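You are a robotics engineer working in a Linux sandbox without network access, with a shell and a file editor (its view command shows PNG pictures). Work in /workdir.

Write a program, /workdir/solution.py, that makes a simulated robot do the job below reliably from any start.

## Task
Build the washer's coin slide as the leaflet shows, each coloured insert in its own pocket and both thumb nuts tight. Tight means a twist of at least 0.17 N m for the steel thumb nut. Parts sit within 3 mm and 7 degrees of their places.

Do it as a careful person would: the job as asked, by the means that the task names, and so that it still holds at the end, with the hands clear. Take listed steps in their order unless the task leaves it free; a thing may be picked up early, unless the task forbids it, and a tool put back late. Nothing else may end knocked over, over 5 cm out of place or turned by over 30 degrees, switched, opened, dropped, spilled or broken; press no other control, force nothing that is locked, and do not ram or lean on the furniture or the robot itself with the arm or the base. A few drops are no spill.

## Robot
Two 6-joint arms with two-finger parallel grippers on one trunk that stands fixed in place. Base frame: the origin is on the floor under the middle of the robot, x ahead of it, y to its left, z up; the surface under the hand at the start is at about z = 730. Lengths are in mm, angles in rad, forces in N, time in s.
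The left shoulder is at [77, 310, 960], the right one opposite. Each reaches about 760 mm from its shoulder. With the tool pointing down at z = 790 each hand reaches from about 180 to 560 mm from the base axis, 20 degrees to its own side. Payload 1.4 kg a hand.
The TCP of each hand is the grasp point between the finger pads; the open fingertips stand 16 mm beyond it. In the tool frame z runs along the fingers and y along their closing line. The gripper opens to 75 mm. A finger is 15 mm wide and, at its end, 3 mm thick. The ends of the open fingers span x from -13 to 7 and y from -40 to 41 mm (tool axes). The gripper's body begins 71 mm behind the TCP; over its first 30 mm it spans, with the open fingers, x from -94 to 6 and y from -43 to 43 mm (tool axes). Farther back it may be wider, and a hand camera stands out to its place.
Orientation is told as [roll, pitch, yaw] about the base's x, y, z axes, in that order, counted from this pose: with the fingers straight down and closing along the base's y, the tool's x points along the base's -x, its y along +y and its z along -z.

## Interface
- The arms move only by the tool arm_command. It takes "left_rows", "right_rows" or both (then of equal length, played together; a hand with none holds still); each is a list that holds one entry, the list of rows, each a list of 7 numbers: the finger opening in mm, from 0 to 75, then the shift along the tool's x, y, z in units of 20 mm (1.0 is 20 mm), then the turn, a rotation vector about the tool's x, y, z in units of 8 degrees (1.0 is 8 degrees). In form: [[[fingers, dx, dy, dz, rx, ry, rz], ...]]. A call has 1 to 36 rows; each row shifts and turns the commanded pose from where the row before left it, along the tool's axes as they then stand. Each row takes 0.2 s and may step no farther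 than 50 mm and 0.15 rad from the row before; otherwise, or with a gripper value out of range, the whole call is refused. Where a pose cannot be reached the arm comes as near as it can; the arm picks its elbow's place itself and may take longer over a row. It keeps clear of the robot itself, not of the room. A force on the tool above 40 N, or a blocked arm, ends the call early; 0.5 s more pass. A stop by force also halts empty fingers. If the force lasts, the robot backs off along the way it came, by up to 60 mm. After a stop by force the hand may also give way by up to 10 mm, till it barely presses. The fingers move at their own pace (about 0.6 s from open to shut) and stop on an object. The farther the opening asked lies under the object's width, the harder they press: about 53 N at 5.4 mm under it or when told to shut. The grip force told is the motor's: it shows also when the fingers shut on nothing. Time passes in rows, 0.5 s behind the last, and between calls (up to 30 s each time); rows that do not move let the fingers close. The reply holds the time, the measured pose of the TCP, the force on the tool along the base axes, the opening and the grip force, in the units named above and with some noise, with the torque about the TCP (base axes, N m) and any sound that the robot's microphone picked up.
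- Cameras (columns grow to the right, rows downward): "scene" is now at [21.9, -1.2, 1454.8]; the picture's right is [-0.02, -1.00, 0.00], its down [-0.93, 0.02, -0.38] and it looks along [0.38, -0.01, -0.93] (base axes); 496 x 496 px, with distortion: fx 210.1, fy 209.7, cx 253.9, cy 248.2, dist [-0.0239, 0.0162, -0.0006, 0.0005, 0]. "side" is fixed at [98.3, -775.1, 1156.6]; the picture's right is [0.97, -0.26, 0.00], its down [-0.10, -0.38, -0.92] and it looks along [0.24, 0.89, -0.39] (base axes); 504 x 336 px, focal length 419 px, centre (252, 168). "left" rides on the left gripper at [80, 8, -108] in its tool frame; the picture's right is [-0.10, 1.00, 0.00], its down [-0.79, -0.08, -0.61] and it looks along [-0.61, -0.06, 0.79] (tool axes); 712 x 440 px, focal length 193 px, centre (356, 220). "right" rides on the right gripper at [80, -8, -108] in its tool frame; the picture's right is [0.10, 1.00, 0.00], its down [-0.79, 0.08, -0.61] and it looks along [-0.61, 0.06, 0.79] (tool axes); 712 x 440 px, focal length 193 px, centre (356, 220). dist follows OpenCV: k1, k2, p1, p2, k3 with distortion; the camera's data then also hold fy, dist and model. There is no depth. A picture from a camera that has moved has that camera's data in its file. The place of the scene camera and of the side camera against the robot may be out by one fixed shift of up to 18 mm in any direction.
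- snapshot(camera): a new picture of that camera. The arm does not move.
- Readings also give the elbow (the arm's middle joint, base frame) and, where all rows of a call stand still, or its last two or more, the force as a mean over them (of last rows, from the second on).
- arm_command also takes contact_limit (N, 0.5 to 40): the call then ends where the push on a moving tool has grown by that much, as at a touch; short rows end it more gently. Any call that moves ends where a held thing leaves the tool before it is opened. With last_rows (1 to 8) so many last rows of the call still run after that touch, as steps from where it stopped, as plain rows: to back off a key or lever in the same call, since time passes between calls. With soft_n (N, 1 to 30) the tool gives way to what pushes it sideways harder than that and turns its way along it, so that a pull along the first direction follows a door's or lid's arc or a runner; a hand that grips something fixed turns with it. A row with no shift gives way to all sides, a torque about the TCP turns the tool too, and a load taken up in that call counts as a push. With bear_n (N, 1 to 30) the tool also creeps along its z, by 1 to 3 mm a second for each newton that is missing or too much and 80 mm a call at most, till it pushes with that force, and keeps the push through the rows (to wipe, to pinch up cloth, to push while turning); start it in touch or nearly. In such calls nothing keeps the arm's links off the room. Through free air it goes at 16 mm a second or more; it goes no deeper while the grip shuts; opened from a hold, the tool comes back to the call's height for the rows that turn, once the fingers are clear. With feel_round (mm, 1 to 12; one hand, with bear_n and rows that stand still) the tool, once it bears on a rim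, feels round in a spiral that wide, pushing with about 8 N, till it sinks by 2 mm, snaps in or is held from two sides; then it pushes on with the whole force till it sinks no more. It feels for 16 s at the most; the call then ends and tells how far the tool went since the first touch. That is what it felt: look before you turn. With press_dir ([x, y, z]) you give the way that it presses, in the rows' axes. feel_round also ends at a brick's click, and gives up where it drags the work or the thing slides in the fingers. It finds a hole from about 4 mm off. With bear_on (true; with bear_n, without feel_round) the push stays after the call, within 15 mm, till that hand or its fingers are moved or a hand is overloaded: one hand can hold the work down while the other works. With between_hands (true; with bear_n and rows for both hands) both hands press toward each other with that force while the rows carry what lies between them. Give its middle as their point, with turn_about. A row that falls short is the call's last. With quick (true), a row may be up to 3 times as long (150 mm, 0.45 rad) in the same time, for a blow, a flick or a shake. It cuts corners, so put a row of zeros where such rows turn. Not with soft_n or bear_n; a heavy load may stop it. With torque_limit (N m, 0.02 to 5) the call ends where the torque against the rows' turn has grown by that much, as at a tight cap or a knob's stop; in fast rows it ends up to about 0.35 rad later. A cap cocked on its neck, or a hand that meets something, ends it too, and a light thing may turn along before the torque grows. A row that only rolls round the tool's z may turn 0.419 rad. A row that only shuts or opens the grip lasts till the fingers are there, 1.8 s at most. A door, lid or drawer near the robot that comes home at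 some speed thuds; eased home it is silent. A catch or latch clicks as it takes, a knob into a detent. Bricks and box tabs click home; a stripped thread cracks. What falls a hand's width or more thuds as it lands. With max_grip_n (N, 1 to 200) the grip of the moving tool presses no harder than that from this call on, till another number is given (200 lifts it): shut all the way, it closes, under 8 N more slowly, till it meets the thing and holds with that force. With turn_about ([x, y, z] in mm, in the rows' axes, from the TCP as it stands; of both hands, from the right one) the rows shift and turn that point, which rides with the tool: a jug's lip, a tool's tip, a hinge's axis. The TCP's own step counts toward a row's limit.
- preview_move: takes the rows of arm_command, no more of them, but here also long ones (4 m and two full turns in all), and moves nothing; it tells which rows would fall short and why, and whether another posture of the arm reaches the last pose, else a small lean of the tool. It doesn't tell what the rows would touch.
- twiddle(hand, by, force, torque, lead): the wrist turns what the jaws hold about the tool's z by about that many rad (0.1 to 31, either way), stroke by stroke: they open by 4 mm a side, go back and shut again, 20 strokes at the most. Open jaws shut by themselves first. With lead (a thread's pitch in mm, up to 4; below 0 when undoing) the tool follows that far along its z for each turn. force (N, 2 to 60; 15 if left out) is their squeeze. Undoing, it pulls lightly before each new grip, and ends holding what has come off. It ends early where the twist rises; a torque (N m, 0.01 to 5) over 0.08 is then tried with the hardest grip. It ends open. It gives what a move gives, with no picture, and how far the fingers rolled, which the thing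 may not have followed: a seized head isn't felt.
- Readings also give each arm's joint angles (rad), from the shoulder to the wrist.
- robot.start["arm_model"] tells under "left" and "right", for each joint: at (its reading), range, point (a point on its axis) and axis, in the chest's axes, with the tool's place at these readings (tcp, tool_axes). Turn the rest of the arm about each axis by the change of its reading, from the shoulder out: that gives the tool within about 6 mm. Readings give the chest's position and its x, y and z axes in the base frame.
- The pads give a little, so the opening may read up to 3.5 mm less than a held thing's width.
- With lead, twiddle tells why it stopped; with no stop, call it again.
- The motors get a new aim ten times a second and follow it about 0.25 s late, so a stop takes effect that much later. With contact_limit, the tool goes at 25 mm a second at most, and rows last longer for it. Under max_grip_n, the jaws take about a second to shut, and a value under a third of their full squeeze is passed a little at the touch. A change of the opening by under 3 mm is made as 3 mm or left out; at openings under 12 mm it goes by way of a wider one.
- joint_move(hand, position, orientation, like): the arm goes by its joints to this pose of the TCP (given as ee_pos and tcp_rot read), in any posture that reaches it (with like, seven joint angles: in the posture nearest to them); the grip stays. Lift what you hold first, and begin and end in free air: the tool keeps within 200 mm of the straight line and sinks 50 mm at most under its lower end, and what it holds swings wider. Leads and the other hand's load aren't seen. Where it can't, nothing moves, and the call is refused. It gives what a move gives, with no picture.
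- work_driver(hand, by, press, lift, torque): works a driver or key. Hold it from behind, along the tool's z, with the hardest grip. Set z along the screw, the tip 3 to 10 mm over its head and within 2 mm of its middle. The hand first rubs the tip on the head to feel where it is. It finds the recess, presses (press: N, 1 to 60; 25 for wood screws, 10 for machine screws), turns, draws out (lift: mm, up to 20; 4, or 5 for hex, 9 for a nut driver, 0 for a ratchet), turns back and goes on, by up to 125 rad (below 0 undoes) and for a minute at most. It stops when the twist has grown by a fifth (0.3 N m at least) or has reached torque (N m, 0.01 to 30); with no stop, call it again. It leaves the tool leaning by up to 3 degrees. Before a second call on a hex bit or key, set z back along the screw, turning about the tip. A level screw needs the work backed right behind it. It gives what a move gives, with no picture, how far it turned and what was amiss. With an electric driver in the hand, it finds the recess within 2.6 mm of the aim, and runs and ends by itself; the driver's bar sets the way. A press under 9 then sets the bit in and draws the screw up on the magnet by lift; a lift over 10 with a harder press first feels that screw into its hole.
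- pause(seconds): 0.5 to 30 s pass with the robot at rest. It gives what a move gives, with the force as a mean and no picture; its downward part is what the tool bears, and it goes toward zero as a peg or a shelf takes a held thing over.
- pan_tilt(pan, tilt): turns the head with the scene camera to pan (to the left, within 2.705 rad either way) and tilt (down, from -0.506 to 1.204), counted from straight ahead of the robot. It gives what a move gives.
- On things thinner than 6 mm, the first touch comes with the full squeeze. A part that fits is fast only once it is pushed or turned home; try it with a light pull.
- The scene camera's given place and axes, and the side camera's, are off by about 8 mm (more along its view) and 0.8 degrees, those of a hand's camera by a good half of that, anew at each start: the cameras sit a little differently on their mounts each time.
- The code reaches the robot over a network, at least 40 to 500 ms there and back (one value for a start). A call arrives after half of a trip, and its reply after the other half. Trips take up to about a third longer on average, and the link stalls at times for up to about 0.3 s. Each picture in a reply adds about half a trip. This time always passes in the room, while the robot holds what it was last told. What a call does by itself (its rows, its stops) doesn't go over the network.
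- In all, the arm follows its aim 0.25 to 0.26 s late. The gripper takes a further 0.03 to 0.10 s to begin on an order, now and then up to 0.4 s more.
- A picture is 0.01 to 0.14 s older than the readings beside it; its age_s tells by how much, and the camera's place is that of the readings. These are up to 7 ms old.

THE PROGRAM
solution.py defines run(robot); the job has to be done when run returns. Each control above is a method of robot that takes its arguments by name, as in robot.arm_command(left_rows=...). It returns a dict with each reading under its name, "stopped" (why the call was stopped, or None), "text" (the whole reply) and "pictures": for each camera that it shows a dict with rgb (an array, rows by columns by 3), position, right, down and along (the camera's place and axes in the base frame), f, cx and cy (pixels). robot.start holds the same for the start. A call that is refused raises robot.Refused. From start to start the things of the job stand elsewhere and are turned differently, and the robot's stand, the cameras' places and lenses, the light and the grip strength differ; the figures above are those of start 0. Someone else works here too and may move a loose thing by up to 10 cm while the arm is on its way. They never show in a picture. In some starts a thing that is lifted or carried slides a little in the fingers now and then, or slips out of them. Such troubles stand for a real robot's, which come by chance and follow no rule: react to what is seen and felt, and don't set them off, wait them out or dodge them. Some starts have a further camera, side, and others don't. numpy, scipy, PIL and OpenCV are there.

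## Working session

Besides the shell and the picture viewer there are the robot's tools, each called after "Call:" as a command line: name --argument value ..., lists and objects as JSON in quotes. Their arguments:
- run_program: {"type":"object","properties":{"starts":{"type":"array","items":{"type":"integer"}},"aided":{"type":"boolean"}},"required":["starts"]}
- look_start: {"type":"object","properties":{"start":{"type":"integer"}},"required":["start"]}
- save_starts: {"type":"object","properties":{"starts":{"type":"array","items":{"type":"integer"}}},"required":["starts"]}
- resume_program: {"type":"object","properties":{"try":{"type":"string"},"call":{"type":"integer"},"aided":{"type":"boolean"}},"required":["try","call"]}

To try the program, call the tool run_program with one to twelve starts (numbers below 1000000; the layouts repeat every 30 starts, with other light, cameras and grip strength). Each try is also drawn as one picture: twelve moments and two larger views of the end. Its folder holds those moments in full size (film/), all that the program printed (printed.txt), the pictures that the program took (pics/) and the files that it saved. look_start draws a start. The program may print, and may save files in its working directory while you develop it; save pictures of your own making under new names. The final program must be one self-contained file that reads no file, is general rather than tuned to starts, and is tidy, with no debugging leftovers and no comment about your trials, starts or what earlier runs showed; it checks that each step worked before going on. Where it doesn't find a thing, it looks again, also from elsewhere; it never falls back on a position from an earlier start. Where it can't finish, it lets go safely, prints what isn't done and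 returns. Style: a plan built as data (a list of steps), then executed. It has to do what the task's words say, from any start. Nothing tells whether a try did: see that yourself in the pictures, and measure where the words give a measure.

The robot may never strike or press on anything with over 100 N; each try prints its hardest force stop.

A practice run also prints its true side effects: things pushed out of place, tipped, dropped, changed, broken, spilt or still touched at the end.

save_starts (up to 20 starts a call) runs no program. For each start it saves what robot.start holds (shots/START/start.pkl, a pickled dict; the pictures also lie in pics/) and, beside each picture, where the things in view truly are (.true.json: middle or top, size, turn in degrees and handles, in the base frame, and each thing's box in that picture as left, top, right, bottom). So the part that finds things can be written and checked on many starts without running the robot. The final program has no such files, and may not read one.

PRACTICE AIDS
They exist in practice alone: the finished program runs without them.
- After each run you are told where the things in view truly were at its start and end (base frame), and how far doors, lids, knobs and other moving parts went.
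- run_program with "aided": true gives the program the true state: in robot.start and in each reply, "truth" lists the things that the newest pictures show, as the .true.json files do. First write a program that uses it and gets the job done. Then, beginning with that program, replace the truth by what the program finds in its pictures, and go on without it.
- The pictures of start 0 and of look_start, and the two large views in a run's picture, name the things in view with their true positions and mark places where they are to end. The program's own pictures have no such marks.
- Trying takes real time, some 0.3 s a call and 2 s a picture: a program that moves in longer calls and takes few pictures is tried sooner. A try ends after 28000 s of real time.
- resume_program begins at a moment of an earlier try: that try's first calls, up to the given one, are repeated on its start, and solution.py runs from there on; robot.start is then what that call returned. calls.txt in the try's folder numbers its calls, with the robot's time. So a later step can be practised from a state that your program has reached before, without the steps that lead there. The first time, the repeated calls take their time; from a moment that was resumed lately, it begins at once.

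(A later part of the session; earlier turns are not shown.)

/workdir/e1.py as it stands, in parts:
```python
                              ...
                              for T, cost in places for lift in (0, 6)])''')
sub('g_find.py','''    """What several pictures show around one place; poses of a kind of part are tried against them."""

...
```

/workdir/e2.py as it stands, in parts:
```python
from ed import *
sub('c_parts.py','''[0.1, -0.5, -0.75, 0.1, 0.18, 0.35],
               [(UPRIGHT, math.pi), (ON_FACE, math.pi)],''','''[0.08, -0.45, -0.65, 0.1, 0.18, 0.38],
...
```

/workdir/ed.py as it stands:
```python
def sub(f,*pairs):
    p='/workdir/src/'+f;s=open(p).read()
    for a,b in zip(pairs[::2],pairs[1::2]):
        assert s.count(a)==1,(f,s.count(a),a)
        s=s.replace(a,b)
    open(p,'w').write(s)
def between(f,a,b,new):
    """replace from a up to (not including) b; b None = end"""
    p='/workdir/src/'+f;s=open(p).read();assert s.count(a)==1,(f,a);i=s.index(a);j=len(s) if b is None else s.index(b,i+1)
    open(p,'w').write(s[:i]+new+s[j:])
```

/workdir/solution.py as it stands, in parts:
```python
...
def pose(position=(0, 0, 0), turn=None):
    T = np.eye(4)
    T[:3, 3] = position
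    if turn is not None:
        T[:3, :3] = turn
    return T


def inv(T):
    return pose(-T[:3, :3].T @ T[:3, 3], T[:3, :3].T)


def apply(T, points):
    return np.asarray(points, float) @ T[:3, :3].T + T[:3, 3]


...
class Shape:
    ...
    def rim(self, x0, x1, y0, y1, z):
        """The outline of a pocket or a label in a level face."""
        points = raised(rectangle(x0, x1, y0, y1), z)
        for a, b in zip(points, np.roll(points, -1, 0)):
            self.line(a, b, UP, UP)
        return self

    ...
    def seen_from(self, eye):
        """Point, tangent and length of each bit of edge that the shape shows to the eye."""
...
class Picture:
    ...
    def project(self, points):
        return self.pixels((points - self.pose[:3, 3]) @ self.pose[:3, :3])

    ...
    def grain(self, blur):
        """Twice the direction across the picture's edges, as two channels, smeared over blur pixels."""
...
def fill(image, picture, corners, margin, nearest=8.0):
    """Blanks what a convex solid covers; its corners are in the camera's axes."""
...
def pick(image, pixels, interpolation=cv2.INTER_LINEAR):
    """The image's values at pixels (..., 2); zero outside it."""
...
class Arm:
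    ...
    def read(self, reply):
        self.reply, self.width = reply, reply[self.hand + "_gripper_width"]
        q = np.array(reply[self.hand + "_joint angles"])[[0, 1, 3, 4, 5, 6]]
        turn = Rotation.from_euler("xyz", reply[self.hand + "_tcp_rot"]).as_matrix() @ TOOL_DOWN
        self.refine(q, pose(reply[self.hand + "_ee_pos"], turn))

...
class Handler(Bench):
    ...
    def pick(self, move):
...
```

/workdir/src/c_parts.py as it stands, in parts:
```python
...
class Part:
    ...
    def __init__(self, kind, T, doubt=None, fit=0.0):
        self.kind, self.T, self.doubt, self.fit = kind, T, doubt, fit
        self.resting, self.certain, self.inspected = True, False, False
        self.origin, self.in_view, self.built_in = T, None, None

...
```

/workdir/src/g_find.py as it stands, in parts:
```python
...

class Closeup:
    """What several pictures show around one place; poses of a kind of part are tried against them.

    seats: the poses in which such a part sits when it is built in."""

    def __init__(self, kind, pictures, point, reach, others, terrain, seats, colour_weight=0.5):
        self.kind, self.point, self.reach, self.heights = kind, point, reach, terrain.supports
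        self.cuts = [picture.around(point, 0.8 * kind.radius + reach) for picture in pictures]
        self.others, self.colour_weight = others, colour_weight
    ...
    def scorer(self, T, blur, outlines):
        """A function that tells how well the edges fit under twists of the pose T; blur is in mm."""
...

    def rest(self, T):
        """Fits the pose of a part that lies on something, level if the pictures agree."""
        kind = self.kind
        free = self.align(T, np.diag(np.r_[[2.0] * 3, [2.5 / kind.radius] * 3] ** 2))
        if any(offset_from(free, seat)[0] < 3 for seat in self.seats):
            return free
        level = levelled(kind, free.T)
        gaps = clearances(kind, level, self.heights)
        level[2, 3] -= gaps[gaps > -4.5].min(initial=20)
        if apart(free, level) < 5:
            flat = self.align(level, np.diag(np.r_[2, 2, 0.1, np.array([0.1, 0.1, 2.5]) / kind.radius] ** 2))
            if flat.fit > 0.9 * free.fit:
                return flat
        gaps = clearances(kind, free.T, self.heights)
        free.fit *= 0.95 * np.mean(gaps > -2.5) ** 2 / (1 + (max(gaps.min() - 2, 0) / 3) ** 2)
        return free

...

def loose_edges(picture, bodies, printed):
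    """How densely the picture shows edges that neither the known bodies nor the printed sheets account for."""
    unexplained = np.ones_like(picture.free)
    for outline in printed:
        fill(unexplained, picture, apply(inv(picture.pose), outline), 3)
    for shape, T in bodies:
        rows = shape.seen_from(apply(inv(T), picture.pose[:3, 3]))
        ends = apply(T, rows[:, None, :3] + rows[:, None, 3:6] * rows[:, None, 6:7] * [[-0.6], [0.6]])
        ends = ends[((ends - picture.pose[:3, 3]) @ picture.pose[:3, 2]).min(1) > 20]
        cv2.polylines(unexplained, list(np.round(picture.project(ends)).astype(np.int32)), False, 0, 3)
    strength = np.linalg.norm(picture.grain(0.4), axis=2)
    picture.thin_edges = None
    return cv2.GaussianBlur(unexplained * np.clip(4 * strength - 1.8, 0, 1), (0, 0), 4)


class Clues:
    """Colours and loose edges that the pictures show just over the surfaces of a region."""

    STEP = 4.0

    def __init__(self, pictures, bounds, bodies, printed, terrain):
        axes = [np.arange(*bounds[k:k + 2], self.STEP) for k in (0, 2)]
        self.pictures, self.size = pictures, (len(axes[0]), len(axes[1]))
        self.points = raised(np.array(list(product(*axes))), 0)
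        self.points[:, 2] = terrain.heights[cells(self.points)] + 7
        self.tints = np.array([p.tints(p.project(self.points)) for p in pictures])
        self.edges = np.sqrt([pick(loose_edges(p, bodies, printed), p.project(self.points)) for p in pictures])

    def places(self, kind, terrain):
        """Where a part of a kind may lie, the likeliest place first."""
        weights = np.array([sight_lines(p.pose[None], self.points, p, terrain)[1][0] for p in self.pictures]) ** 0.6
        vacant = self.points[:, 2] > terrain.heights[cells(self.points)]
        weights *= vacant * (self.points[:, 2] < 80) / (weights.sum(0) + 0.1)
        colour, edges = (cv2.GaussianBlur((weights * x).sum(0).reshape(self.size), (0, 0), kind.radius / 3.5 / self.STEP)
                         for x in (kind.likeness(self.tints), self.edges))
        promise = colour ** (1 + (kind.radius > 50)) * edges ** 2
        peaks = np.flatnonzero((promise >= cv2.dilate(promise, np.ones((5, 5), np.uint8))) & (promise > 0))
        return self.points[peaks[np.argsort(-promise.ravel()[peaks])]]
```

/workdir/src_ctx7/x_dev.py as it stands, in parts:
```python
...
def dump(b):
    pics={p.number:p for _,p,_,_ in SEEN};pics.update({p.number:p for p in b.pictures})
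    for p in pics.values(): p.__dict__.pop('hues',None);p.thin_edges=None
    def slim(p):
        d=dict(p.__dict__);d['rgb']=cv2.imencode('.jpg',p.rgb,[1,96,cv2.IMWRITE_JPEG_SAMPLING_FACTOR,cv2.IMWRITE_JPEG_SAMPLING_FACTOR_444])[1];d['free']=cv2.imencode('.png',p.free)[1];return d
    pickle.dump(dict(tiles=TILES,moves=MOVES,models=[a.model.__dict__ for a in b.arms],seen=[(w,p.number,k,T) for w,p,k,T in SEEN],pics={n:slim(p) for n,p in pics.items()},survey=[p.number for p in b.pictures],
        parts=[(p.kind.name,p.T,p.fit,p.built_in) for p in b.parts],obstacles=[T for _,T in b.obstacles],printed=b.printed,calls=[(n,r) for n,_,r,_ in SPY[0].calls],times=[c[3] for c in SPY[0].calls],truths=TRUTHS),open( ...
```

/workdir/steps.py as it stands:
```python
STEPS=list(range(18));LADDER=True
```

View /workdir/v/a.png

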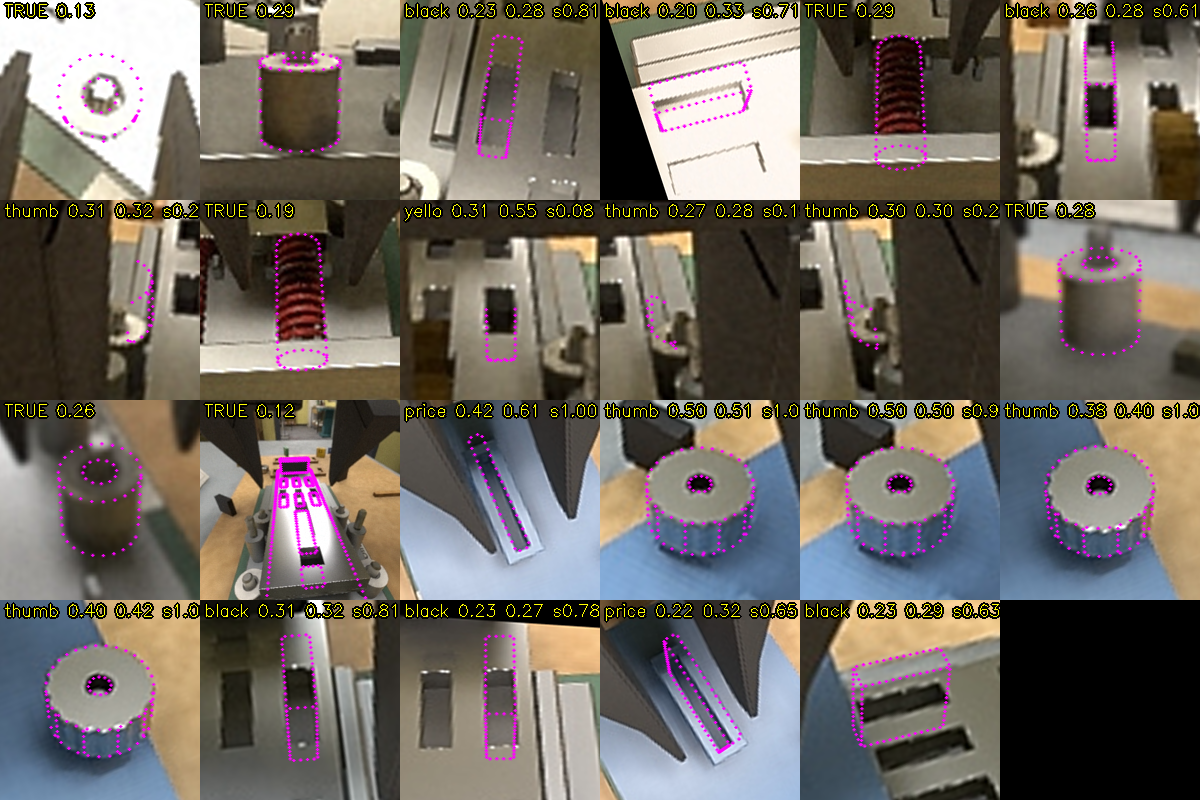

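```bash
cd /workdir && export OMP_NUM_THREADS=1 OPENBLAS_NUM_THREADS=1 && cat > e3.py <<'E'
from ed import *
between('g_find.py','def loose_edges','class Clues','''def loose_edges(picture, bodies, printed):
    """How densely the picture shows edges that neither the known bodies nor the printed sheets account for."""
    unexplained = off_edges(picture, bodies)
    for outline in printed:
        fill(unexplained, picture, apply(inv(picture.pose), outline), 3)
    strength = np.linalg.norm(picture.grain(0.4), axis=2)
    picture.thin_edges = None
    return cv2.GaussianBlur(unexplained * np.clip(4 * strength - 1.8, 0, 1), (0, 0), 4)


''')
sub('g_find.py','class Closeup:','''def off_edges(picture, bodies):
    """A mask of the picture that leaves out the bodies' edges."""
    mask = np.ones_like(picture.free)
    for shape, T in bodies:
        rows = shape.seen_from(apply(inv(T), picture.pose[:3, 3]))
        ends = apply(T, rows[:, None, :3] + rows[:, None, 3:6] * rows[:, None, 6:7] * [[-0.6], [0.6]])
        ends = ends[((ends - picture.pose[:3, 3]) @ picture.pose[:3, 2]).min(1) > 20]
        cv2.polylines(mask, list(np.round(picture.project(ends)).astype(np.int32)), False, 0, 3)
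    return mask


class Closeup:''','''for seat in self.seats):
            return free
''','''for seat in self.seats):
            free.fit *= min(1, 1.2 * self.own_edge_fit(free.T) / max(free.edge_fit, 0.01))
            return free
''','''    def rest(self, T):''','''    def own_edge_fit(self, T):
        """How well those edges fit that would not show without the part: an empty pocket has much the same rim."""
        outlines = self.outlines(T)
        for outline in outlines:
            pixels = outline.picture.project(apply(T, outline.rows[:, :3]))
            outline.rows = outline.rows[pick(off_edges(outline.picture, self.others), pixels, cv2.INTER_NEAREST) > 0]
        outlines = [outline for outline in outlines if len(outline.rows) > 15]
        return max(self.scorer(T, 0.5, outlines)(np.zeros((1, 6)))[0], 0)

    def rest(self, T):''')
sub('c_parts.py','''        self.kind, self.T, self.doubt, self.fit = kind, T, doubt, fit
''','''        self.kind, self.T, self.doubt, self.fit, self.edge_fit = kind, T, doubt, fit, fit
''')
E
python e3.py; python t56.py; ./mk.sh exp_a.py steps.py; python -m pyflakes solution.py 2>&1 | head
```

```text
black insert 21 [0.   0.   0.   0.   0.   0.   0.07 0.09]
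black insert TRUE 1 [0.]
blue insert 11 [ 0.   -0.    0.    0.    0.    0.01  0.03  0.03]
blue insert TRUE 1 [0.]
chute cover 17 [0.   0.   0.   0.01 0.01 0.01 0.03 0.03]
chute cover TRUE 3 [0.47 0.47 0.58]
coin carrier 14 [0.   0.03 0.04 0.05 0.07 0.11 0.13 0.18]
coin carrier TRUE 3 [0.12 0.39 0.51]
green insert 12 [0.   0.   0.   0.   0.   0.02 0.02 0.09]
guide roller 52 [ 0.   -0.    0.    0.    0.    0.02  0.02  0.03]
guide roller TRUE 8 [0.   0.   0.07 0.29 0.4  0.56 0.57 0.6 ]
price plate 8 [-0.02  0.    0.    0.    0.   -0.   -0.    0.01]
price plate TRUE 1 [0.55]
ratchet bar 6 [0.   0.   0.   0.   0.   0.13]
ratchet bar TRUE 1 [0.]
return spring 43 [0.   0.   0.   0.01 0.02 0.03 0.04 0.04]
return spring TRUE 2 [0.   0.19]
thumb nut 132 [0.04 0.05 0.06 0.12 0.38 0.4  0.5  0.5 ]
thumb nut TRUE 5 [0.38 0.41 0.44 0.46 0.47]
yellow insert 22 [0.   0.01 0.01 0.01 0.03 0.04 0.05 0.11]
yellow insert TRUE 1 [0.39]
python3.13: No module named pyflakes
```

```bash
cd /workdir && export OMP_NUM_THREADS=1 OPENBLAS_NUM_THREADS=1 && cat > e3.py <<'E'
from ed import *
sub('g_find.py','''        outlines = [outline for outline in outlines if len(outline.rows) > 15]
        return max(self.scorer(T, 0.5, outlines)(np.zeros((1, 6)))[0], 0)
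''','''        outlines = [outline for outline in outlines if len(outline.rows)]
        count = sum(len(outline.rows) for outline in outlines)
        return max(self.scorer(T, 0.5, outlines)(np.zeros((1, 6)))[0], 0) * count / (count + 8)
''','min(1, 1.2 * self.own','min(1, 1.4 * self.own')
E
python e3.py; python t56.py; ./mk.sh exp_a.py steps.py
cat > names.py <<'E'
import ast,builtins,sys
t=ast.parse(open(sys.argv[1] if len(sys.argv)>1 else 'solution.py').read())
defined=set(dir(builtins))
for n in ast.walk(t):
    if isinstance(n,(ast.FunctionDef,ast.ClassDef)): defined.add(n.name)
    if isinstance(n,ast.Name) and isinstance(n.ctx,ast.Store): defined.add(n.id)
    if isinstance(n,ast.arg): defined.add(n.arg)
    if isinstance(n,ast.alias): defined.add((n.asname or n.name).split('.')[0])
    if isinstance(n,ast.ExceptHandler) and n.name: defined.add(n.name)
print('undefined',{n.id for n in ast.walk(t) if isinstance(n,ast.Name)}-defined)
used={n.id for n in ast.walk(t) if isinstance(n,ast.Name) and isinstance(n.ctx,ast.Load)}|{n.attr for n in ast.walk(t) if isinstance(n,ast.Attribute) and isinstance(n.ctx,ast.Load)}
tops={n.name for n in ast.walk(t) if isinstance(n,(ast.FunctionDef,ast.ClassDef))}|{x.id for n in t.body if isinstance(n,ast.Assign) for x in ast.walk(n) if isinstance(x,ast.Name) and isinstance(x.ctx,ast.Store)}|{n.attr for n in ast.walk(t) if isinstance(n,ast.Attribute) and isinstance(n.ctx,ast.Store)}
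print('unused',tops-used)
selfattrs={n.attr for n in ast.walk(t) if isinstance(n,ast.Attribute) and isinstance(n.value,ast.Name) and n.value.id in('self','arm','part','move','step','kind','nut')}
print('unknown attrs',selfattrs-tops-{x.id for c in ast.walk(t) if isinstance(c,ast.ClassDef) for n in c.body if isinstance(n,ast.Assign) for x in ast.walk(n) if isinstance(x,ast.Name)})
E
python names.py
```

```text
black insert 21 [0.   0.   0.   0.   0.02 0.06 0.08 0.15]
black insert TRUE 1 [0.53]
blue insert 11 [ 0.   -0.    0.    0.    0.    0.01  0.02  0.03]
blue insert TRUE 1 [0.3]
chute cover 17 [0.   0.   0.   0.01 0.01 0.01 0.03 0.03]
chute cover TRUE 3 [0.47 0.47 0.58]
coin carrier 14 [0.   0.03 0.05 0.05 0.07 0.1  0.13 0.18]
coin carrier TRUE 3 [0.12 0.39 0.51]
green insert 12 [0.   0.   0.   0.   0.   0.02 0.02 0.08]
guide roller 52 [ 0.   -0.    0.    0.    0.    0.02  0.02  0.02]
guide roller TRUE 8 [0.06 0.25 0.26 0.29 0.4  0.56 0.57 0.6 ]
price plate 8 [-0.04 -0.02  0.   -0.    0.01  0.01  0.01  0.1 ]
price plate TRUE 1 [0.54]
ratchet bar 6 [0.   0.   0.   0.02 0.03 0.13]
ratchet bar TRUE 1 [0.38]
return spring 43 [0.   0.01 0.02 0.02 0.03 0.03 0.04 0.04]
return spring TRUE 2 [0.19 0.25]
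thumb nut 132 [0.04 0.05 0.06 0.12 0.38 0.4  0.5  0.5 ]
thumb nut TRUE 5 [0.38 0.41 0.44 0.46 0.47]
yellow insert 22 [0.01 0.01 0.01 0.02 0.03 0.03 0.04 0.09]
yellow insert TRUE 1 [0.39]
undefined set()
unused {'__getattr__', '__init__', 'run'}
unknown attrs set()
```

Call:
run_program --starts '[31,35]' --aided true

```text
start 31: the program crashed; ended at 2868 s after 1224 calls; force stops 0; side effects: none; picture: runs/023_start31/film.png
truly, at the start (base frame, mm): coin carrier middle [348.0, 50.0, 765.0], turned -83.0 degrees; guide roller middle [547.0, 331.0, 749.0], turned -170.0 degrees; guide roller middle [599.0, 392.0, 739.0], turned -90.0 degrees; guide roller middle [576.0, 297.0, 749.0], turned 112.0 degrees; guide roller middle [579.0, 218.0, 749.0], turned 135.0 degrees; return spring middle [423.0, 376.0, 748.0], turned -170.0 degrees; return spring middle [398.0, 139.0, 748.0], turned 115.0 degrees; ratchet bar middle [299.0, -228.0, 749.0], turned -144.0 degrees; yellow coin insert middle [273.0, -30.0, 743.0], turned 101.0 degrees; black blank insert middle [606.0, 38.0, 753.0], turned -130.0 degrees; blue coin insert middle [616.0, -215.0, 753.0], turned 48.0 degrees; green coin insert middle [422.0, 21.0, 753.0], turned 109.0 degrees; black blank insert middle [601.0, -161.0, 753.0], turned -55.0 degrees; yellow coin insert middle [584.0, -280.0, 734.0], turned 170.0 degrees; chute cover middle [327.0, 270.0, 761.0], turned -83.0 degrees; price plate middle [412.0, -204.0, 761.0], turned -83.0 degrees
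truly, at the end (base frame, mm): coin carrier middle [506.0, 43.0, 777.0], turned -84.0 degrees; guide roller middle [534.0, 132.0, 769.0], turned -171.0 degrees; guide roller middle [540.0, 73.0, 769.0], turned 171.0 degrees; guide roller middle [576.0, 297.0, 749.0], turned 112.0 degrees; guide roller middle [464.0, 64.0, 769.0], turned 158.0 degrees; return spring middle [472.0, 163.0, 768.0], turned 96.0 degrees; return spring middle [510.0, 169.0, 768.0], turned 97.0 degrees; ratchet bar middle [501.0, 83.0, 773.0], turned -84.0 degrees; yellow coin insert middle [531.0, -8.0, 776.0], turned 96.0 degrees; black blank insert middle [526.0, 38.0, 776.0], turned -84.0 degrees; blue coin insert middle [507.0, 36.0, 776.0], turned 96.0 degrees; green coin insert middle [512.0, -10.0, 776.0], turned 96.0 degrees; black blank insert middle [493.0, -12.0, 776.0], turned -83.0 degrees; yellow coin insert middle [488.0, 34.0, 776.0], turned -84.0 degrees; chute cover middle [496.0, 124.0, 799.0], turned -84.0 degrees; price plate middle [495.0, 137.0, 817.0], turned -84.0 degrees
solution.py:1537: RuntimeWarning: invalid value encountered in power
  weights = np.array([sight_lines(p.pose[None], self.points, p, terrain)[1][0] for p in self.pictures]) ** 0.6
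no loose guide roller is to be seen
STOP 1061 arm_command stopped in row 19 (left hand): the torque grew by the amount asked; the commanded pose is now the measured one []
STOP 1133 arm_command stopped in row 9 (left hand): the torque grew by the amount asked; the commanded pose is now the measured one []
Traceback (most recent call last):
  File "solution.py", line 2500, in run
    dump(b)
    ~~~~^^^
  File "solution.py", line 2471, in dump
    pickle.dump(dict(tiles=TILES,moves=MOVES,models=[a.model.__dict__ for a in b.arms],seen=[(w,p.number,k,T) for w,p,k,T in SEEN],pics={n:slim(p) for n,p in pics.items()},survey=[p.number for p in b.pictures],
    ~~~~~~~~~~~^^^^^^^^^^^^^^^^^^^^^^^^^^^^^^^^^^^^^^^^^^^^^^^^^^^^^^^^^^^^^^^^^^^^^^^^^^^^^^^^^^^^^^^^^^^^^^^^^^^^^^^^^^^^^^^^^^^^^^^^^^^^^^^^^^^^^^^^^^^^^^^^^^^^^^^^^^^^^^^^^^^^^^^^^^^^^^^^^^^^^^^^^^^^^^^^^^^
_pickle.PicklingError: Can't pickle <class '<run_path>.Step'>: import of module '<run_path>' failed

start 35: the program crashed; ended at 1854 s after 841 calls; force stops 0; side effects: none; picture: runs/023_start35/film.png
truly, at the start (base frame, mm): coin carrier middle [395.0, 54.0, 765.0], turned -92.0 degrees; guide roller middle [519.0, 374.0, 749.0], turned -111.0 degrees; guide roller middle [667.0, 319.0, 749.0], turned -117.0 degrees; guide roller middle [304.0, 297.0, 739.0], turned 89.0 degrees; guide roller middle [451.0, 80.0, 749.0], turned -112.0 degrees; return spring middle [525.0, 299.0, 748.0], turned -85.0 degrees; return spring middle [619.0, 349.0, 748.0], turned 5.0 degrees; ratchet bar middle [341.0, -287.0, 736.0], turned 14.0 degrees; yellow coin insert middle [550.0, -252.0, 753.0], turned 157.0 degrees; black blank insert middle [554.0, -93.0, 753.0], turned 39.0 degrees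; blue coin insert middle [330.0, -128.0, 753.0], turned -132.0 degrees; green coin insert middle [458.0, 4.0, 753.0], turned -119.0 degrees; black blank insert middle [442.0, -287.0, 743.0], turned 180.0 degrees; yellow coin insert middle [487.0, -247.0, 753.0], turned 12.0 degrees; chute cover middle [408.0, 275.0, 761.0], turned -92.0 degrees; price plate middle [417.0, -207.0, 761.0], turned -92.0 degrees
truly, at the end (base frame, mm): coin carrier middle [548.0, 22.0, 777.0], turned -93.0 degrees; guide roller middle [588.0, 46.0, 769.0], turned -48.0 degrees; guide roller middle [513.0, 109.0, 769.0], turned 126.0 degrees; guide roller middle [511.0, 49.0, 769.0], turned 133.0 degrees; guide roller middle [590.0, 106.0, 769.0], turned -74.0 degrees; return spring middle [572.0, 146.0, 768.0], turned 88.0 degrees; return spring middle [535.0, 147.0, 768.0], turned -92.0 degrees; ratchet bar middle [550.0, 63.0, 773.0], turned 87.0 degrees; yellow coin insert middle [565.0, -31.0, 776.0], turned 87.0 degrees; black blank insert middle [567.0, 15.0, 776.0], turned 88.0 degrees; blue coin insert middle [548.0, 15.0, 776.0], turned -93.0 degrees; green coin insert middle [546.0, -30.0, 776.0], turned -93.0 degrees; black blank insert middle [527.0, -30.0, 776.0], turned 88.0 degrees; yellow coin insert middle [529.0, 17.0, 776.0], turned 87.0 degrees; chute cover middle [551.0, 104.0, 799.0], turned -92.0 degrees; price plate middle [552.0, 117.0, 817.0], turned -92.0 degrees
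STOP 648 arm_command stopped in row 7 (left hand): the torque grew by the amount asked; the commanded pose is now the measured one []
STOP 695 arm_command stopped in row 7 (left hand): the held thing left the tool; the commanded pose is now the measured one []
STOP 785 arm_command stopped in row 28 (left hand): the torque grew by the amount asked; the commanded pose is now the measured one []
Traceback (most recent call last):
  File "solution.py", line 2500, in run
    dump(b)
    ~~~~^^^
  File "solution.py", line 2471, in dump
    pickle.dump(dict(tiles=TILES,moves=MOVES,models=[a.model.__dict__ for a in b.arms],seen=[(w,p.number,k,T) for w,p,k,T in SEEN],pics={n:slim(p) for n,p in pics.items()},survey=[p.number for p in b.pictures],
    ~~~~~~~~~~~^^^^^^^^^^^^^^^^^^^^^^^^^^^^^^^^^^^^^^^^^^^^^^^^^^^^^^^^^^^^^^^^^^^^^^^^^^^^^^^^^^^^^^^^^^^^^^^^^^^^^^^^^^^^^^^^^^^^^^^^^^^^^^^^^^^^^^^^^^^^^^^^^^^^^^^^^^^^^^^^^^^^^^^^^^^^^^^^^^^^^^^^^^^^^^^^^^^
_pickle.PicklingError: Can't pickle <class '<run_path>.Step'>: import of module '<run_path>' failed
```

```bash
cd /workdir && sed -i 's/p.fit,p.built_in) for p/p.fit,bool(p.built_in)) for p/' src/x_dev.py && grep "MOVE\|MISHAP\|inspect\|searched\|missing\|UNFIN\|TIME\|REST\|gone\|SLID\|STROKES\|LADDER" runs/023_start31/notes.txt | cut -c1-230; ls runs/023_start31/pics | wc -l; du -sh runs/023*
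```

```text
54 missing ['black insert', 'guide roller']
62 inspect guide roller 0.26 0.55 [0.00 -0.61 -0.19] [0.03 0.02 1.00] [0.00 0.00 1.00] #31(0.61) #32(0.57) #33(0.55) T[2 -1 -0.0] tilt0
62 MOVE guide roller left [76 225 9] True True 0.54 18.00 [0.13 -0.00 -0.99] [0.13 -0.00 -0.99]
75 SLID [-0.3 -0.9 -0.7|-3.2 0.8 0.0]
84 TIME 238 62
90 inspect guide roller 0.28 0.53 [-0.50 -0.40 0.12] [-1.00 -0.03 0.00] [-1.00 -0.04 -0.00] #43(0.71) #44(0.63) #45(0.62) T[2 -2 0.1] tilt90
90 MOVE guide roller left [134 280 -1] True True 7.01 18.00 [-0.71 -0.00 -0.71] [0.71 0.00 -0.71]
115 TIME 310 71
121 inspect guide roller 0.19 0.16 [-0.63 -0.34 -0.00] [-1.00 0.05 0.00] [-1.00 0.06 0.00] #57(0.72) #58(0.65) #59(0.64) T[354 -52 10.2] tilt0
129 searched [-262 -124 112 367] ['black insert', 'guide roller', 'guide roller']
162 searched [-260 170 -410 380] ['black insert', 'guide roller', 'guide roller']
203 searched [-260 200 -560 540] ['black insert', 'guide roller']
209 inspect guide roller 0.17 0.13 [-2.20 -2.35 -2.26] [-1.00 0.05 0.00] [-0.95 0.23 0.20] #106(0.63) #107(0.68) #108(0.73) T[89 8 2.5] tilt180
226 searched [-175 80 -164 91] ['guide roller']
233 inspect guide roller 0.27 0.11 [12 -14 -4] [-0.26 0.03 0.97] [-0.84 0.37 0.40] #120(0.70) #121(0.64) #122(0.60) T[32 -61 -21.5] tilt0
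243 searched [-132 124 -25 231] ['guide roller']
250 inspect guide roller 0.19 0.19 [1.42 -0.07 -1.59] [-0.94 0.34 -0.00] [-0.90 0.42 0.06] #130(0.64) #131(0.69) #132(0.68) T[83 -13 1.6] tilt180
250 MOVE guide roller right [-44 -18 27] True True 4.88 18.00 [-0.83 0.00 -0.56] [0.61 0.00 -0.79]
254 MISHAP the guide roller is not there
264 inspect guide roller 0.19 0.19 [-0.05 0.19 0.14] [-0.90 0.42 0.06] [-0.90 0.42 0.09] #135(0.68) #136(0.70) #137(0.62) T[83 -13 1.5] tilt180
264 MOVE guide roller left [-44 -18 28] False True 5.30 18.00 [0.09 -0.00 -1.00] [0.00 -0.00 -1.00]
267 MISHAP the guide roller is not there
275 inspect guide roller 0.19 0.17 [-0.00 0.07 -0.01] [-0.90 0.42 0.09] [-0.90 0.42 0.11] #140(0.69) #141(0.67) #142(0.63) T[83 -13 1.5] tilt180
283 gone black insert [-144 -117 44]
283 searched [-172 84 -145 110] ['black insert']
289 inspect guide roller 0.20 0.16 [9 -15 -3] [-0.99 -0.01 -0.12] [-1.00 0.03 -0.00] #149(0.72) #150(0.71) #151(0.64) T[-3 35 -6.5] tilt180
306 gone guide roller [-28 -11 54]
306 searched [-94 161 -179 77] ['guide roller', 'guide roller']
339 searched [-260 170 -410 380] ['guide roller', 'guide roller']
380 searched [-260 200 -560 540] ['guide roller', 'guide roller']
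413 searched [-260 170 -410 380] ['guide roller', 'guide roller']
413 UNFINISHED no loose guide roller is to be seen
413 TIME 1242 265
446 searched [-260 170 -410 380] ['guide roller', 'guide roller']
487 searched [-260 200 -560 540] ['guide roller', 'guide roller']
520 searched [-260 170 -410 380] ['guide roller']
528 inspect guide roller 0.15 0.11 [3 -11 1] [-1.00 -0.06 0.00] [-0.46 -0.06 0.88] #279(0.75) #280(0.76) #281(0.60) T[67 71 -9.6] tilt180
545 searched [-159 96 -218 37] []
552 inspect guide roller 0.17 0.15 [-0 -15 -27] [-0.18 -0.03 0.98] [-1.00 -0.03 -0.00] #293(0.73) #294(0.70) #295(0.67) T[-4 -26 0.3] tilt180
562 searched [-84 171 -118 137] ['guide roller']
568 inspect guide roller 0.15 0.13 [3.66 -1.77 -2.00] [-0.01 0.00 1.00] [-0.99 0.11 0.01] #303(0.60) #304(0.64) #305(0.64) T[2 -2 -1.4] tilt0
578 searched [-93 163 -96 160] ['guide roller']
578 MOVE guide roller left [95 109 9] True True 1.29 18.00 [-0.61 -0.00 -0.79] [-0.61 0.00 -0.79]
603 TIME 1850 341
603 MOVE coin carrier right [-155 -30 24] True True 0.36 13.20 [-0.38 -0.00 -0.92] [-0.38 -0.00 -0.92]
628 TIME 1944 343
635 inspect ratchet bar 0.38 0.49 [-0.37 -0.33 -0.17] [0.32 -0.17 0.93] [0.32 -0.18 0.93] #332(0.72) #333(0.74) #334(0.69) T[1 1 -1.0] tilt21
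635 MOVE ratchet bar left [-238 -301 9] True True 3.48 12.00 [-0.55 0.18 -0.82] [-0.79 0.00 -0.61]
665 TIME 2032 350
665 MOVE return spring left [-95 52 7] True True 0.62 15.00 [-0.13 -0.00 -0.99] [-0.13 -0.00 -0.99]
689 TIME 2113 353
689 MOVE return spring left [-43 285 8] True True 0.91 15.00 [-0.13 -0.00 -0.99] [-0.13 -0.00 -0.99]
711 TIME 2180 356
711 MOVE black insert right [99 -73 14] True True 1.54 8.00 [-0.70 0.00 -0.71] [-0.71 -0.00 -0.71]
736 TIME 2269 358
742 inspect yellow insert 0.30 0.53 [-0.20 1.22 0.12] [-1.00 -0.00 -0.00] [-1.00 -0.00 0.00] #374(0.56) #375(0.65) #376(0.71) T[2 -1 -0.1] tilt90
742 MOVE yellow insert left [-240 -100 3] False True 6.54 8.00 [-0.71 0.00 -0.71] [0.71 -0.00 -0.71]
780 inspect yellow insert 0.40 0.62 [-0.10 0.60 -0.11] [0.00 0.00 1.00] [0.00 -0.00 1.00] #388(0.81) #389(0.56) #390(0.56) T[1 -1 -0.5] tilt0
780 MOVE yellow insert left [66 267 14] True True 0.90 26.00 [-0.50 -0.00 -0.87] [-0.50 0.00 -0.87]
792 SLID [0.4 0.1 -2.7|0.0 3.4 0.0]
811 TIME 2537 372
811 MOVE blue insert right [80 -325 13] True True 1.61 26.00 [-0.50 0.00 -0.87] [-0.50 0.00 -0.87]
863 TIME 2657 376
863 MOVE green insert right [-85 -68 14] True True 0.67 26.00 [-0.38 -0.00 -0.92] [-0.38 0.00 -0.92]
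890 TIME 2702 379
896 inspect yellow insert 0.23 0.63 [0.39 0.41 0.20] [0.00 1.00 0.00] [0.00 1.00 0.00] #431(0.65) #432(0.71) #433(0.69) T[-1 -0 -0.2] tilt90
896 MOVE yellow insert right [41 -387 -6] True True 2.29 26.00 [0.50 0.00 -0.87] [-0.87 0.00 -0.50]
928 inspect yellow insert 0.48 0.49 [0.65 0.02 0.49] [-0.00 0.00 1.00] [-0.01 -0.01 1.00] #444(0.69) #445(0.65) #446(0.63) T[1 -1 -0.9] tilt0
928 TIME 2834 383
928 MOVE black insert right [71 -271 13] True True 0.68 26.00 [-0.38 -0.00 -0.92] [-0.38 0.00 -0.92]
962 TIME 2949 386
969 MOVE chute cover left [-150 191 21] True True 0.30 51.80 [-0.13 0.00 -0.99] [-0.13 0.00 -0.99]
981 SLID [0.3 0.1 -5.0|0.1 -1.9 -0.1]
994 TIME 3046 391
994 MOVE thumb nut left [-184 -217 11] True True 0.67 24.60 [-0.26 0.00 -0.97] [-0.26 0.00 -0.97]
1019 STROKES left 140.00 [-0.43 0.00 -0.90]
1075 TIME 4163 397
1075 MOVE thumb nut left [-221 -37 11] True True 0.52 24.60 [-0.00 0.00 -1.00] [-0.00 -0.00 -1.00]
1099 STROKES left 180.00 [-0.43 0.00 -0.90]
1143 TIME 5318 404
1143 MOVE price plate left [-122 -290 21] True True 1.28 5.00 [-0.61 0.00 -0.79] [-0.61 -0.00 -0.79]
1163 MISHAP the fingers did not get down beside the price plate
1173 inspect price plate 0.38 0.61 [-0.51 -0.26 -0.12] [-0.00 -0.01 1.00] [0.00 -0.00 1.00] #508(0.74) #509(0.74) #510(0.63) T[0 0 -0.1] tilt0
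1173 MOVE price plate right [-122 -290 21] True True 1.38 43.00 [-0.71 -0.00 -0.71] [-0.71 0.00 -0.71]
1200 TIME 5474 410
1208 STROKES left 130.00 [-0.43 0.00 -0.90]
1214 LADDER 3 1.73  1223.0]; left joints allow a turn about the tool's z of: [3.84, -0.349]; chest position: [0.0, 0.1, 960.1]; chest axes: [[1.0, 0.0, 0.0], [0.0, 1.0, 0.0], [0.0, 0.0, 1.0]]; head pan, tilt: [0.082, 1.061] []
1215 LADDER 6 6.10 1223.0]; left joints allow a turn about the tool's z of: [3.665, -0.524]; chest position: [0.0, 0.1, 960.1]; chest axes: [[1.0, 0.0, 0.0], [0.0, 1.0, 0.0], [0.0, 0.0, 1.0]]; head pan, tilt: [0.082, 1.061] []
1216 LADDER 9 14.50 1223.0]; left joints allow a turn about the tool's z of: [3.491, -0.524]; chest position: [0.0, 0.1, 960.1]; chest axes: [[1.0, 0.0, 0.0], [0.0, 1.0, 0.0], [0.0, 0.0, 1.0]]; head pan, tilt: [0.082, 1.061] []
1217 LADDER 12 24.61 1223.0]; left joints allow a turn about the tool's z of: [3.316, -0.873]; chest position: [0.0, 0.1, 960.1]; chest axes: [[1.0, 0.0, 0.0], [0.0, 1.0, 0.0], [0.0, 0.0, 1.0]]; head pan, tilt: [0.082, 1.061] []
1218 LADDER 16 38.65 1223.0]; left joints allow a turn about the tool's z of: [2.967, -1.047]; chest position: [0.0, 0.1, 960.1]; chest axes: [[1.0, 0.0, 0.0], [0.0, 1.0, 0.0], [0.0, 0.0, 1.0]]; head pan, tilt: [0.082, 1.061] []
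1219 LADDER 20 58.21 1223.0]; left joints allow a turn about the tool's z of: [2.618, -1.396]; chest position: [0.0, 0.1, 960.1]; chest axes: [[1.0, 0.0, 0.0], [0.0, 1.0, 0.0], [0.0, 0.0, 1.0]]; head pan, tilt: [0.082, 1.061] []
1220 LADDER 25 81.99  1223.0]; left joints allow a turn about the tool's z of: [2.269, -1.92]; chest position: [0.0, 0.1, 960.1]; chest axes: [[1.0, 0.0, 0.0], [0.0, 1.0, 0.0], [0.0, 0.0, 1.0]]; head pan, tilt: [0.082, 1.061] []
956
271M	runs/023_start31
175M	runs/023_start35
```

```bash
cd /workdir && grep "MOVE\|MISHAP\|inspect\|searched\|missing\|UNFIN\|TIME\|REST\|gone\|SLID\|STROKES\|LADDER" runs/023_start35/notes.txt | cut -c1-200
```

```text
54 missing []
54 MOVE guide roller left [-100 -2 9] True True 1.01 18.00 [-0.50 0.00 -0.87] [-0.50 -0.00 -0.87]
88 TIME 226 34
88 MOVE guide roller left [-42 295 9] True True 1.53 18.00 [-0.61 0.00 -0.79] [-0.61 0.00 -0.79]
110 TIME 276 36
116 inspect guide roller 0.30 0.41 [0.20 -0.25 -0.02] [0.00 0.00 1.00] [0.00 -0.00 1.00] #51(0.75) #52(0.51) #53(0.52) T[2 -1 0.0] tilt0
116 MOVE guide roller left [108 245 9] True True 1.18 18.00 [-0.61 -0.00 -0.79] [-0.61 -0.00 -0.79]
140 TIME 345 38
140 MOVE guide roller left [-256 210 -1] False True 5.62 18.00 [0.00 0.00 -1.00] [-0.00 -0.00 -1.00]
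163 MOVE guide roller left [-173 282 9] True True 2.05 18.00 [0.60 0.00 -0.80] [-0.79 -0.00 -0.61]
187 TIME 448 47
187 MOVE coin carrier right [-155 -30 24] True True 0.36 13.20 [-0.38 -0.00 -0.92] [-0.38 0.00 -0.92]
221 TIME 531 49
227 inspect ratchet bar 0.36 0.61 [0.06 -0.33 0.09] [0.00 1.00 -0.00] [-0.00 1.00 -0.00] #92(0.77) #93(0.72) #94(0.57) T[0 1 -0.2] tilt90
227 MOVE ratchet bar right [-195 -374 -4] True True 2.88 51.00 [0.61 -0.00 -0.79] [-0.79 -0.00 -0.61]
244 SLID [-0.9 0.0 -1.3|-0.0 4.0 0.0]
271 inspect ratchet bar 0.28 0.43 [-0.10 -0.37 0.32] [0.00 0.00 1.00] [0.00 -0.01 1.00] #108(0.70) #109(0.62) #110(0.60) T[1 -1 -1.6] tilt0
271 TIME 685 55
271 MOVE return spring left [-33 221 7] True True 2.56 15.00 [-0.13 0.00 -0.99] [-0.13 0.26 -0.96]
293 TIME 740 57
293 MOVE return spring left [59 273 8] True True 1.27 15.00 [-0.39 -0.00 -0.92] [-0.38 -0.00 -0.92]
320 TIME 806 60
320 MOVE black insert right [10 -171 13] True True 4.38 8.00 [-0.71 -0.00 -0.71] [-0.71 -0.00 -0.71]
359 TIME 906 62
365 inspect yellow insert 0.33 0.59 [-0.10 0.04 0.04] [-0.00 0.00 1.00] [-0.00 0.00 1.00] #144(0.55) #145(0.58) #146(0.84) T[1 -0 -0.5] tilt0
365 MOVE yellow insert right [12 -330 14] True True 0.91 26.00 [-0.50 -0.00 -0.87] [-0.50 -0.00 -0.87]
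397 TIME 1002 66
397 MOVE blue insert left [-212 -214 14] True True 1.65 26.00 [-0.50 0.00 -0.87] [-0.50 -0.00 -0.87]
422 TIME 1062 68
422 MOVE green insert right [-90 -78 14] True True 0.87 26.00 [-0.38 -0.00 -0.92] [-0.38 -0.00 -0.92]
447 TIME 1123 70
453 inspect yellow insert 0.32 0.60 [-0.43 -0.47 0.08] [0.00 -0.00 1.00] [-0.00 -0.00 1.00] #178(0.82) #179(0.75) #180(0.61) T[1 -0 -0.5] tilt0
453 MOVE yellow insert right [-51 -327 14] True True 0.88 26.00 [-0.50 -0.00 -0.86] [-0.50 -0.00 -0.87]
473 SLID [0.8 0.0 1.9|0.1 8.0 -0.0]
478 TIME 1203 73
478 MOVE black insert right [-94 -369 4] True True 0.67 26.00 [-0.38 -0.00 -0.92] [-0.38 -0.00 -0.92]
517 SLID [0.3 0.0 0.9|-0.0 -2.8 0.0]
522 TIME 1284 76
529 MOVE chute cover left [-150 191 21] True True 0.43 51.80 [-0.38 0.00 -0.92] [-0.38 0.00 -0.92]
562 TIME 1407 81
562 MOVE thumb nut left [-98 -195 11] True True 0.90 24.60 [-0.50 0.00 -0.87] [-0.50 -0.00 -0.87]
584 STROKES left 90.00 [-0.56 0.00 -0.83]
659 TIME 2620 88
666 inspect thumb nut 0.34 0.33 [-0.14 0.03 -0.08] [-1.00 0.05 -0.00] [-1.00 0.03 -0.00] #242(0.63) #243(0.55) #244(0.49)
666 MOVE thumb nut left [-248 -137 2] False True 4.74 24.60 [-0.00 -0.00 -1.00] [0.00 0.00 -1.00]
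685 MOVE thumb nut left [-119 197 13] True True 1.23 24.60 [-0.62 0.00 -0.78] [0.79 0.00 -0.61]
695 MISHAP the thumb nut slipped
709 searched [-249 8 72 329] []
715 inspect thumb nut 0.26 0.41 [0.43 0.24 -0.38] [-1.00 0.06 0.02] [-1.00 0.04 0.00] #262(0.51) #263(0.62) #264(0.57)
715 MOVE thumb nut left [-135 214 12] True True 1.59 24.60 [-0.71 -0.00 -0.71] [0.71 0.00 -0.71]
747 inspect thumb nut 0.60 0.53 [0.32 0.29 -0.24] [0.00 0.00 1.00] [-0.01 0.02 1.00] #275(0.70) #276(0.68) #277(0.64)
747 STROKES left 160.00 [-0.43 0.00 -0.90]
798 TIME 3904 110
798 MOVE price plate left [-122 -290 21] True True 1.42 5.00 [-0.71 0.00 -0.71] [-0.71 -0.00 -0.71]
818 TIME 3954 112
824 STROKES left 130.00 [-0.43 0.00 -0.90]
831 LADDER 3 1.46 22.9]; left joints allow a turn about the tool's z of: [3.491, -0.698]; chest position: [-0.0, -0.1, 960.0]; chest axes: [[1.0, 0.0, 0.0], [0.0, 1.0, 0.0], [0.0, 0.0, 1.0]]; head pan
832 LADDER 6 5.86 22.9]; left joints allow a turn about the tool's z of: [3.316, -0.698]; chest position: [-0.0, -0.1, 960.0]; chest axes: [[1.0, 0.0, 0.0], [0.0, 1.0, 0.0], [0.0, 0.0, 1.0]]; head pan
833 LADDER 9 12.64 22.9]; left joints allow a turn about the tool's z of: [3.316, -0.873]; chest position: [-0.0, -0.1, 960.0]; chest axes: [[1.0, 0.0, 0.0], [0.0, 1.0, 0.0], [0.0, 0.0, 1.0]]; head pa
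834 LADDER 12 22.85 eft joints allow a turn about the tool's z of: [3.142, -1.047]; chest position: [-0.0, -0.1, 960.0]; chest axes: [[1.0, 0.0, -0.0001], [0.0, 1.0, 0.0], [0.0001, 0.0, 1.0]]; head pa
835 LADDER 16 38.29 left joints allow a turn about the tool's z of: [2.793, -1.396]; chest position: [0.1, -0.1, 960.0]; chest axes: [[1.0, 0.0, -0.0001], [0.0, 1.0, 0.0], [0.0001, 0.0, 1.0]]; head pa
836 LADDER 20 56.09 22.9]; left joints allow a turn about the tool's z of: [2.443, -1.745]; chest position: [-0.0, -0.1, 960.0]; chest axes: [[1.0, 0.0, 0.0], [0.0, 1.0, 0.0], [0.0, 0.0, 1.0]]; head p
837 LADDER 25 78.19 left joints allow a turn about the tool's z of: [1.92, -2.094]; chest position: [-0.0, -0.1, 960.0]; chest axes: [[1.0, 0.0, 0.0], [0.0, 1.0, 0.0001], [0.0, -0.0001, 1.0]]; head pa
```

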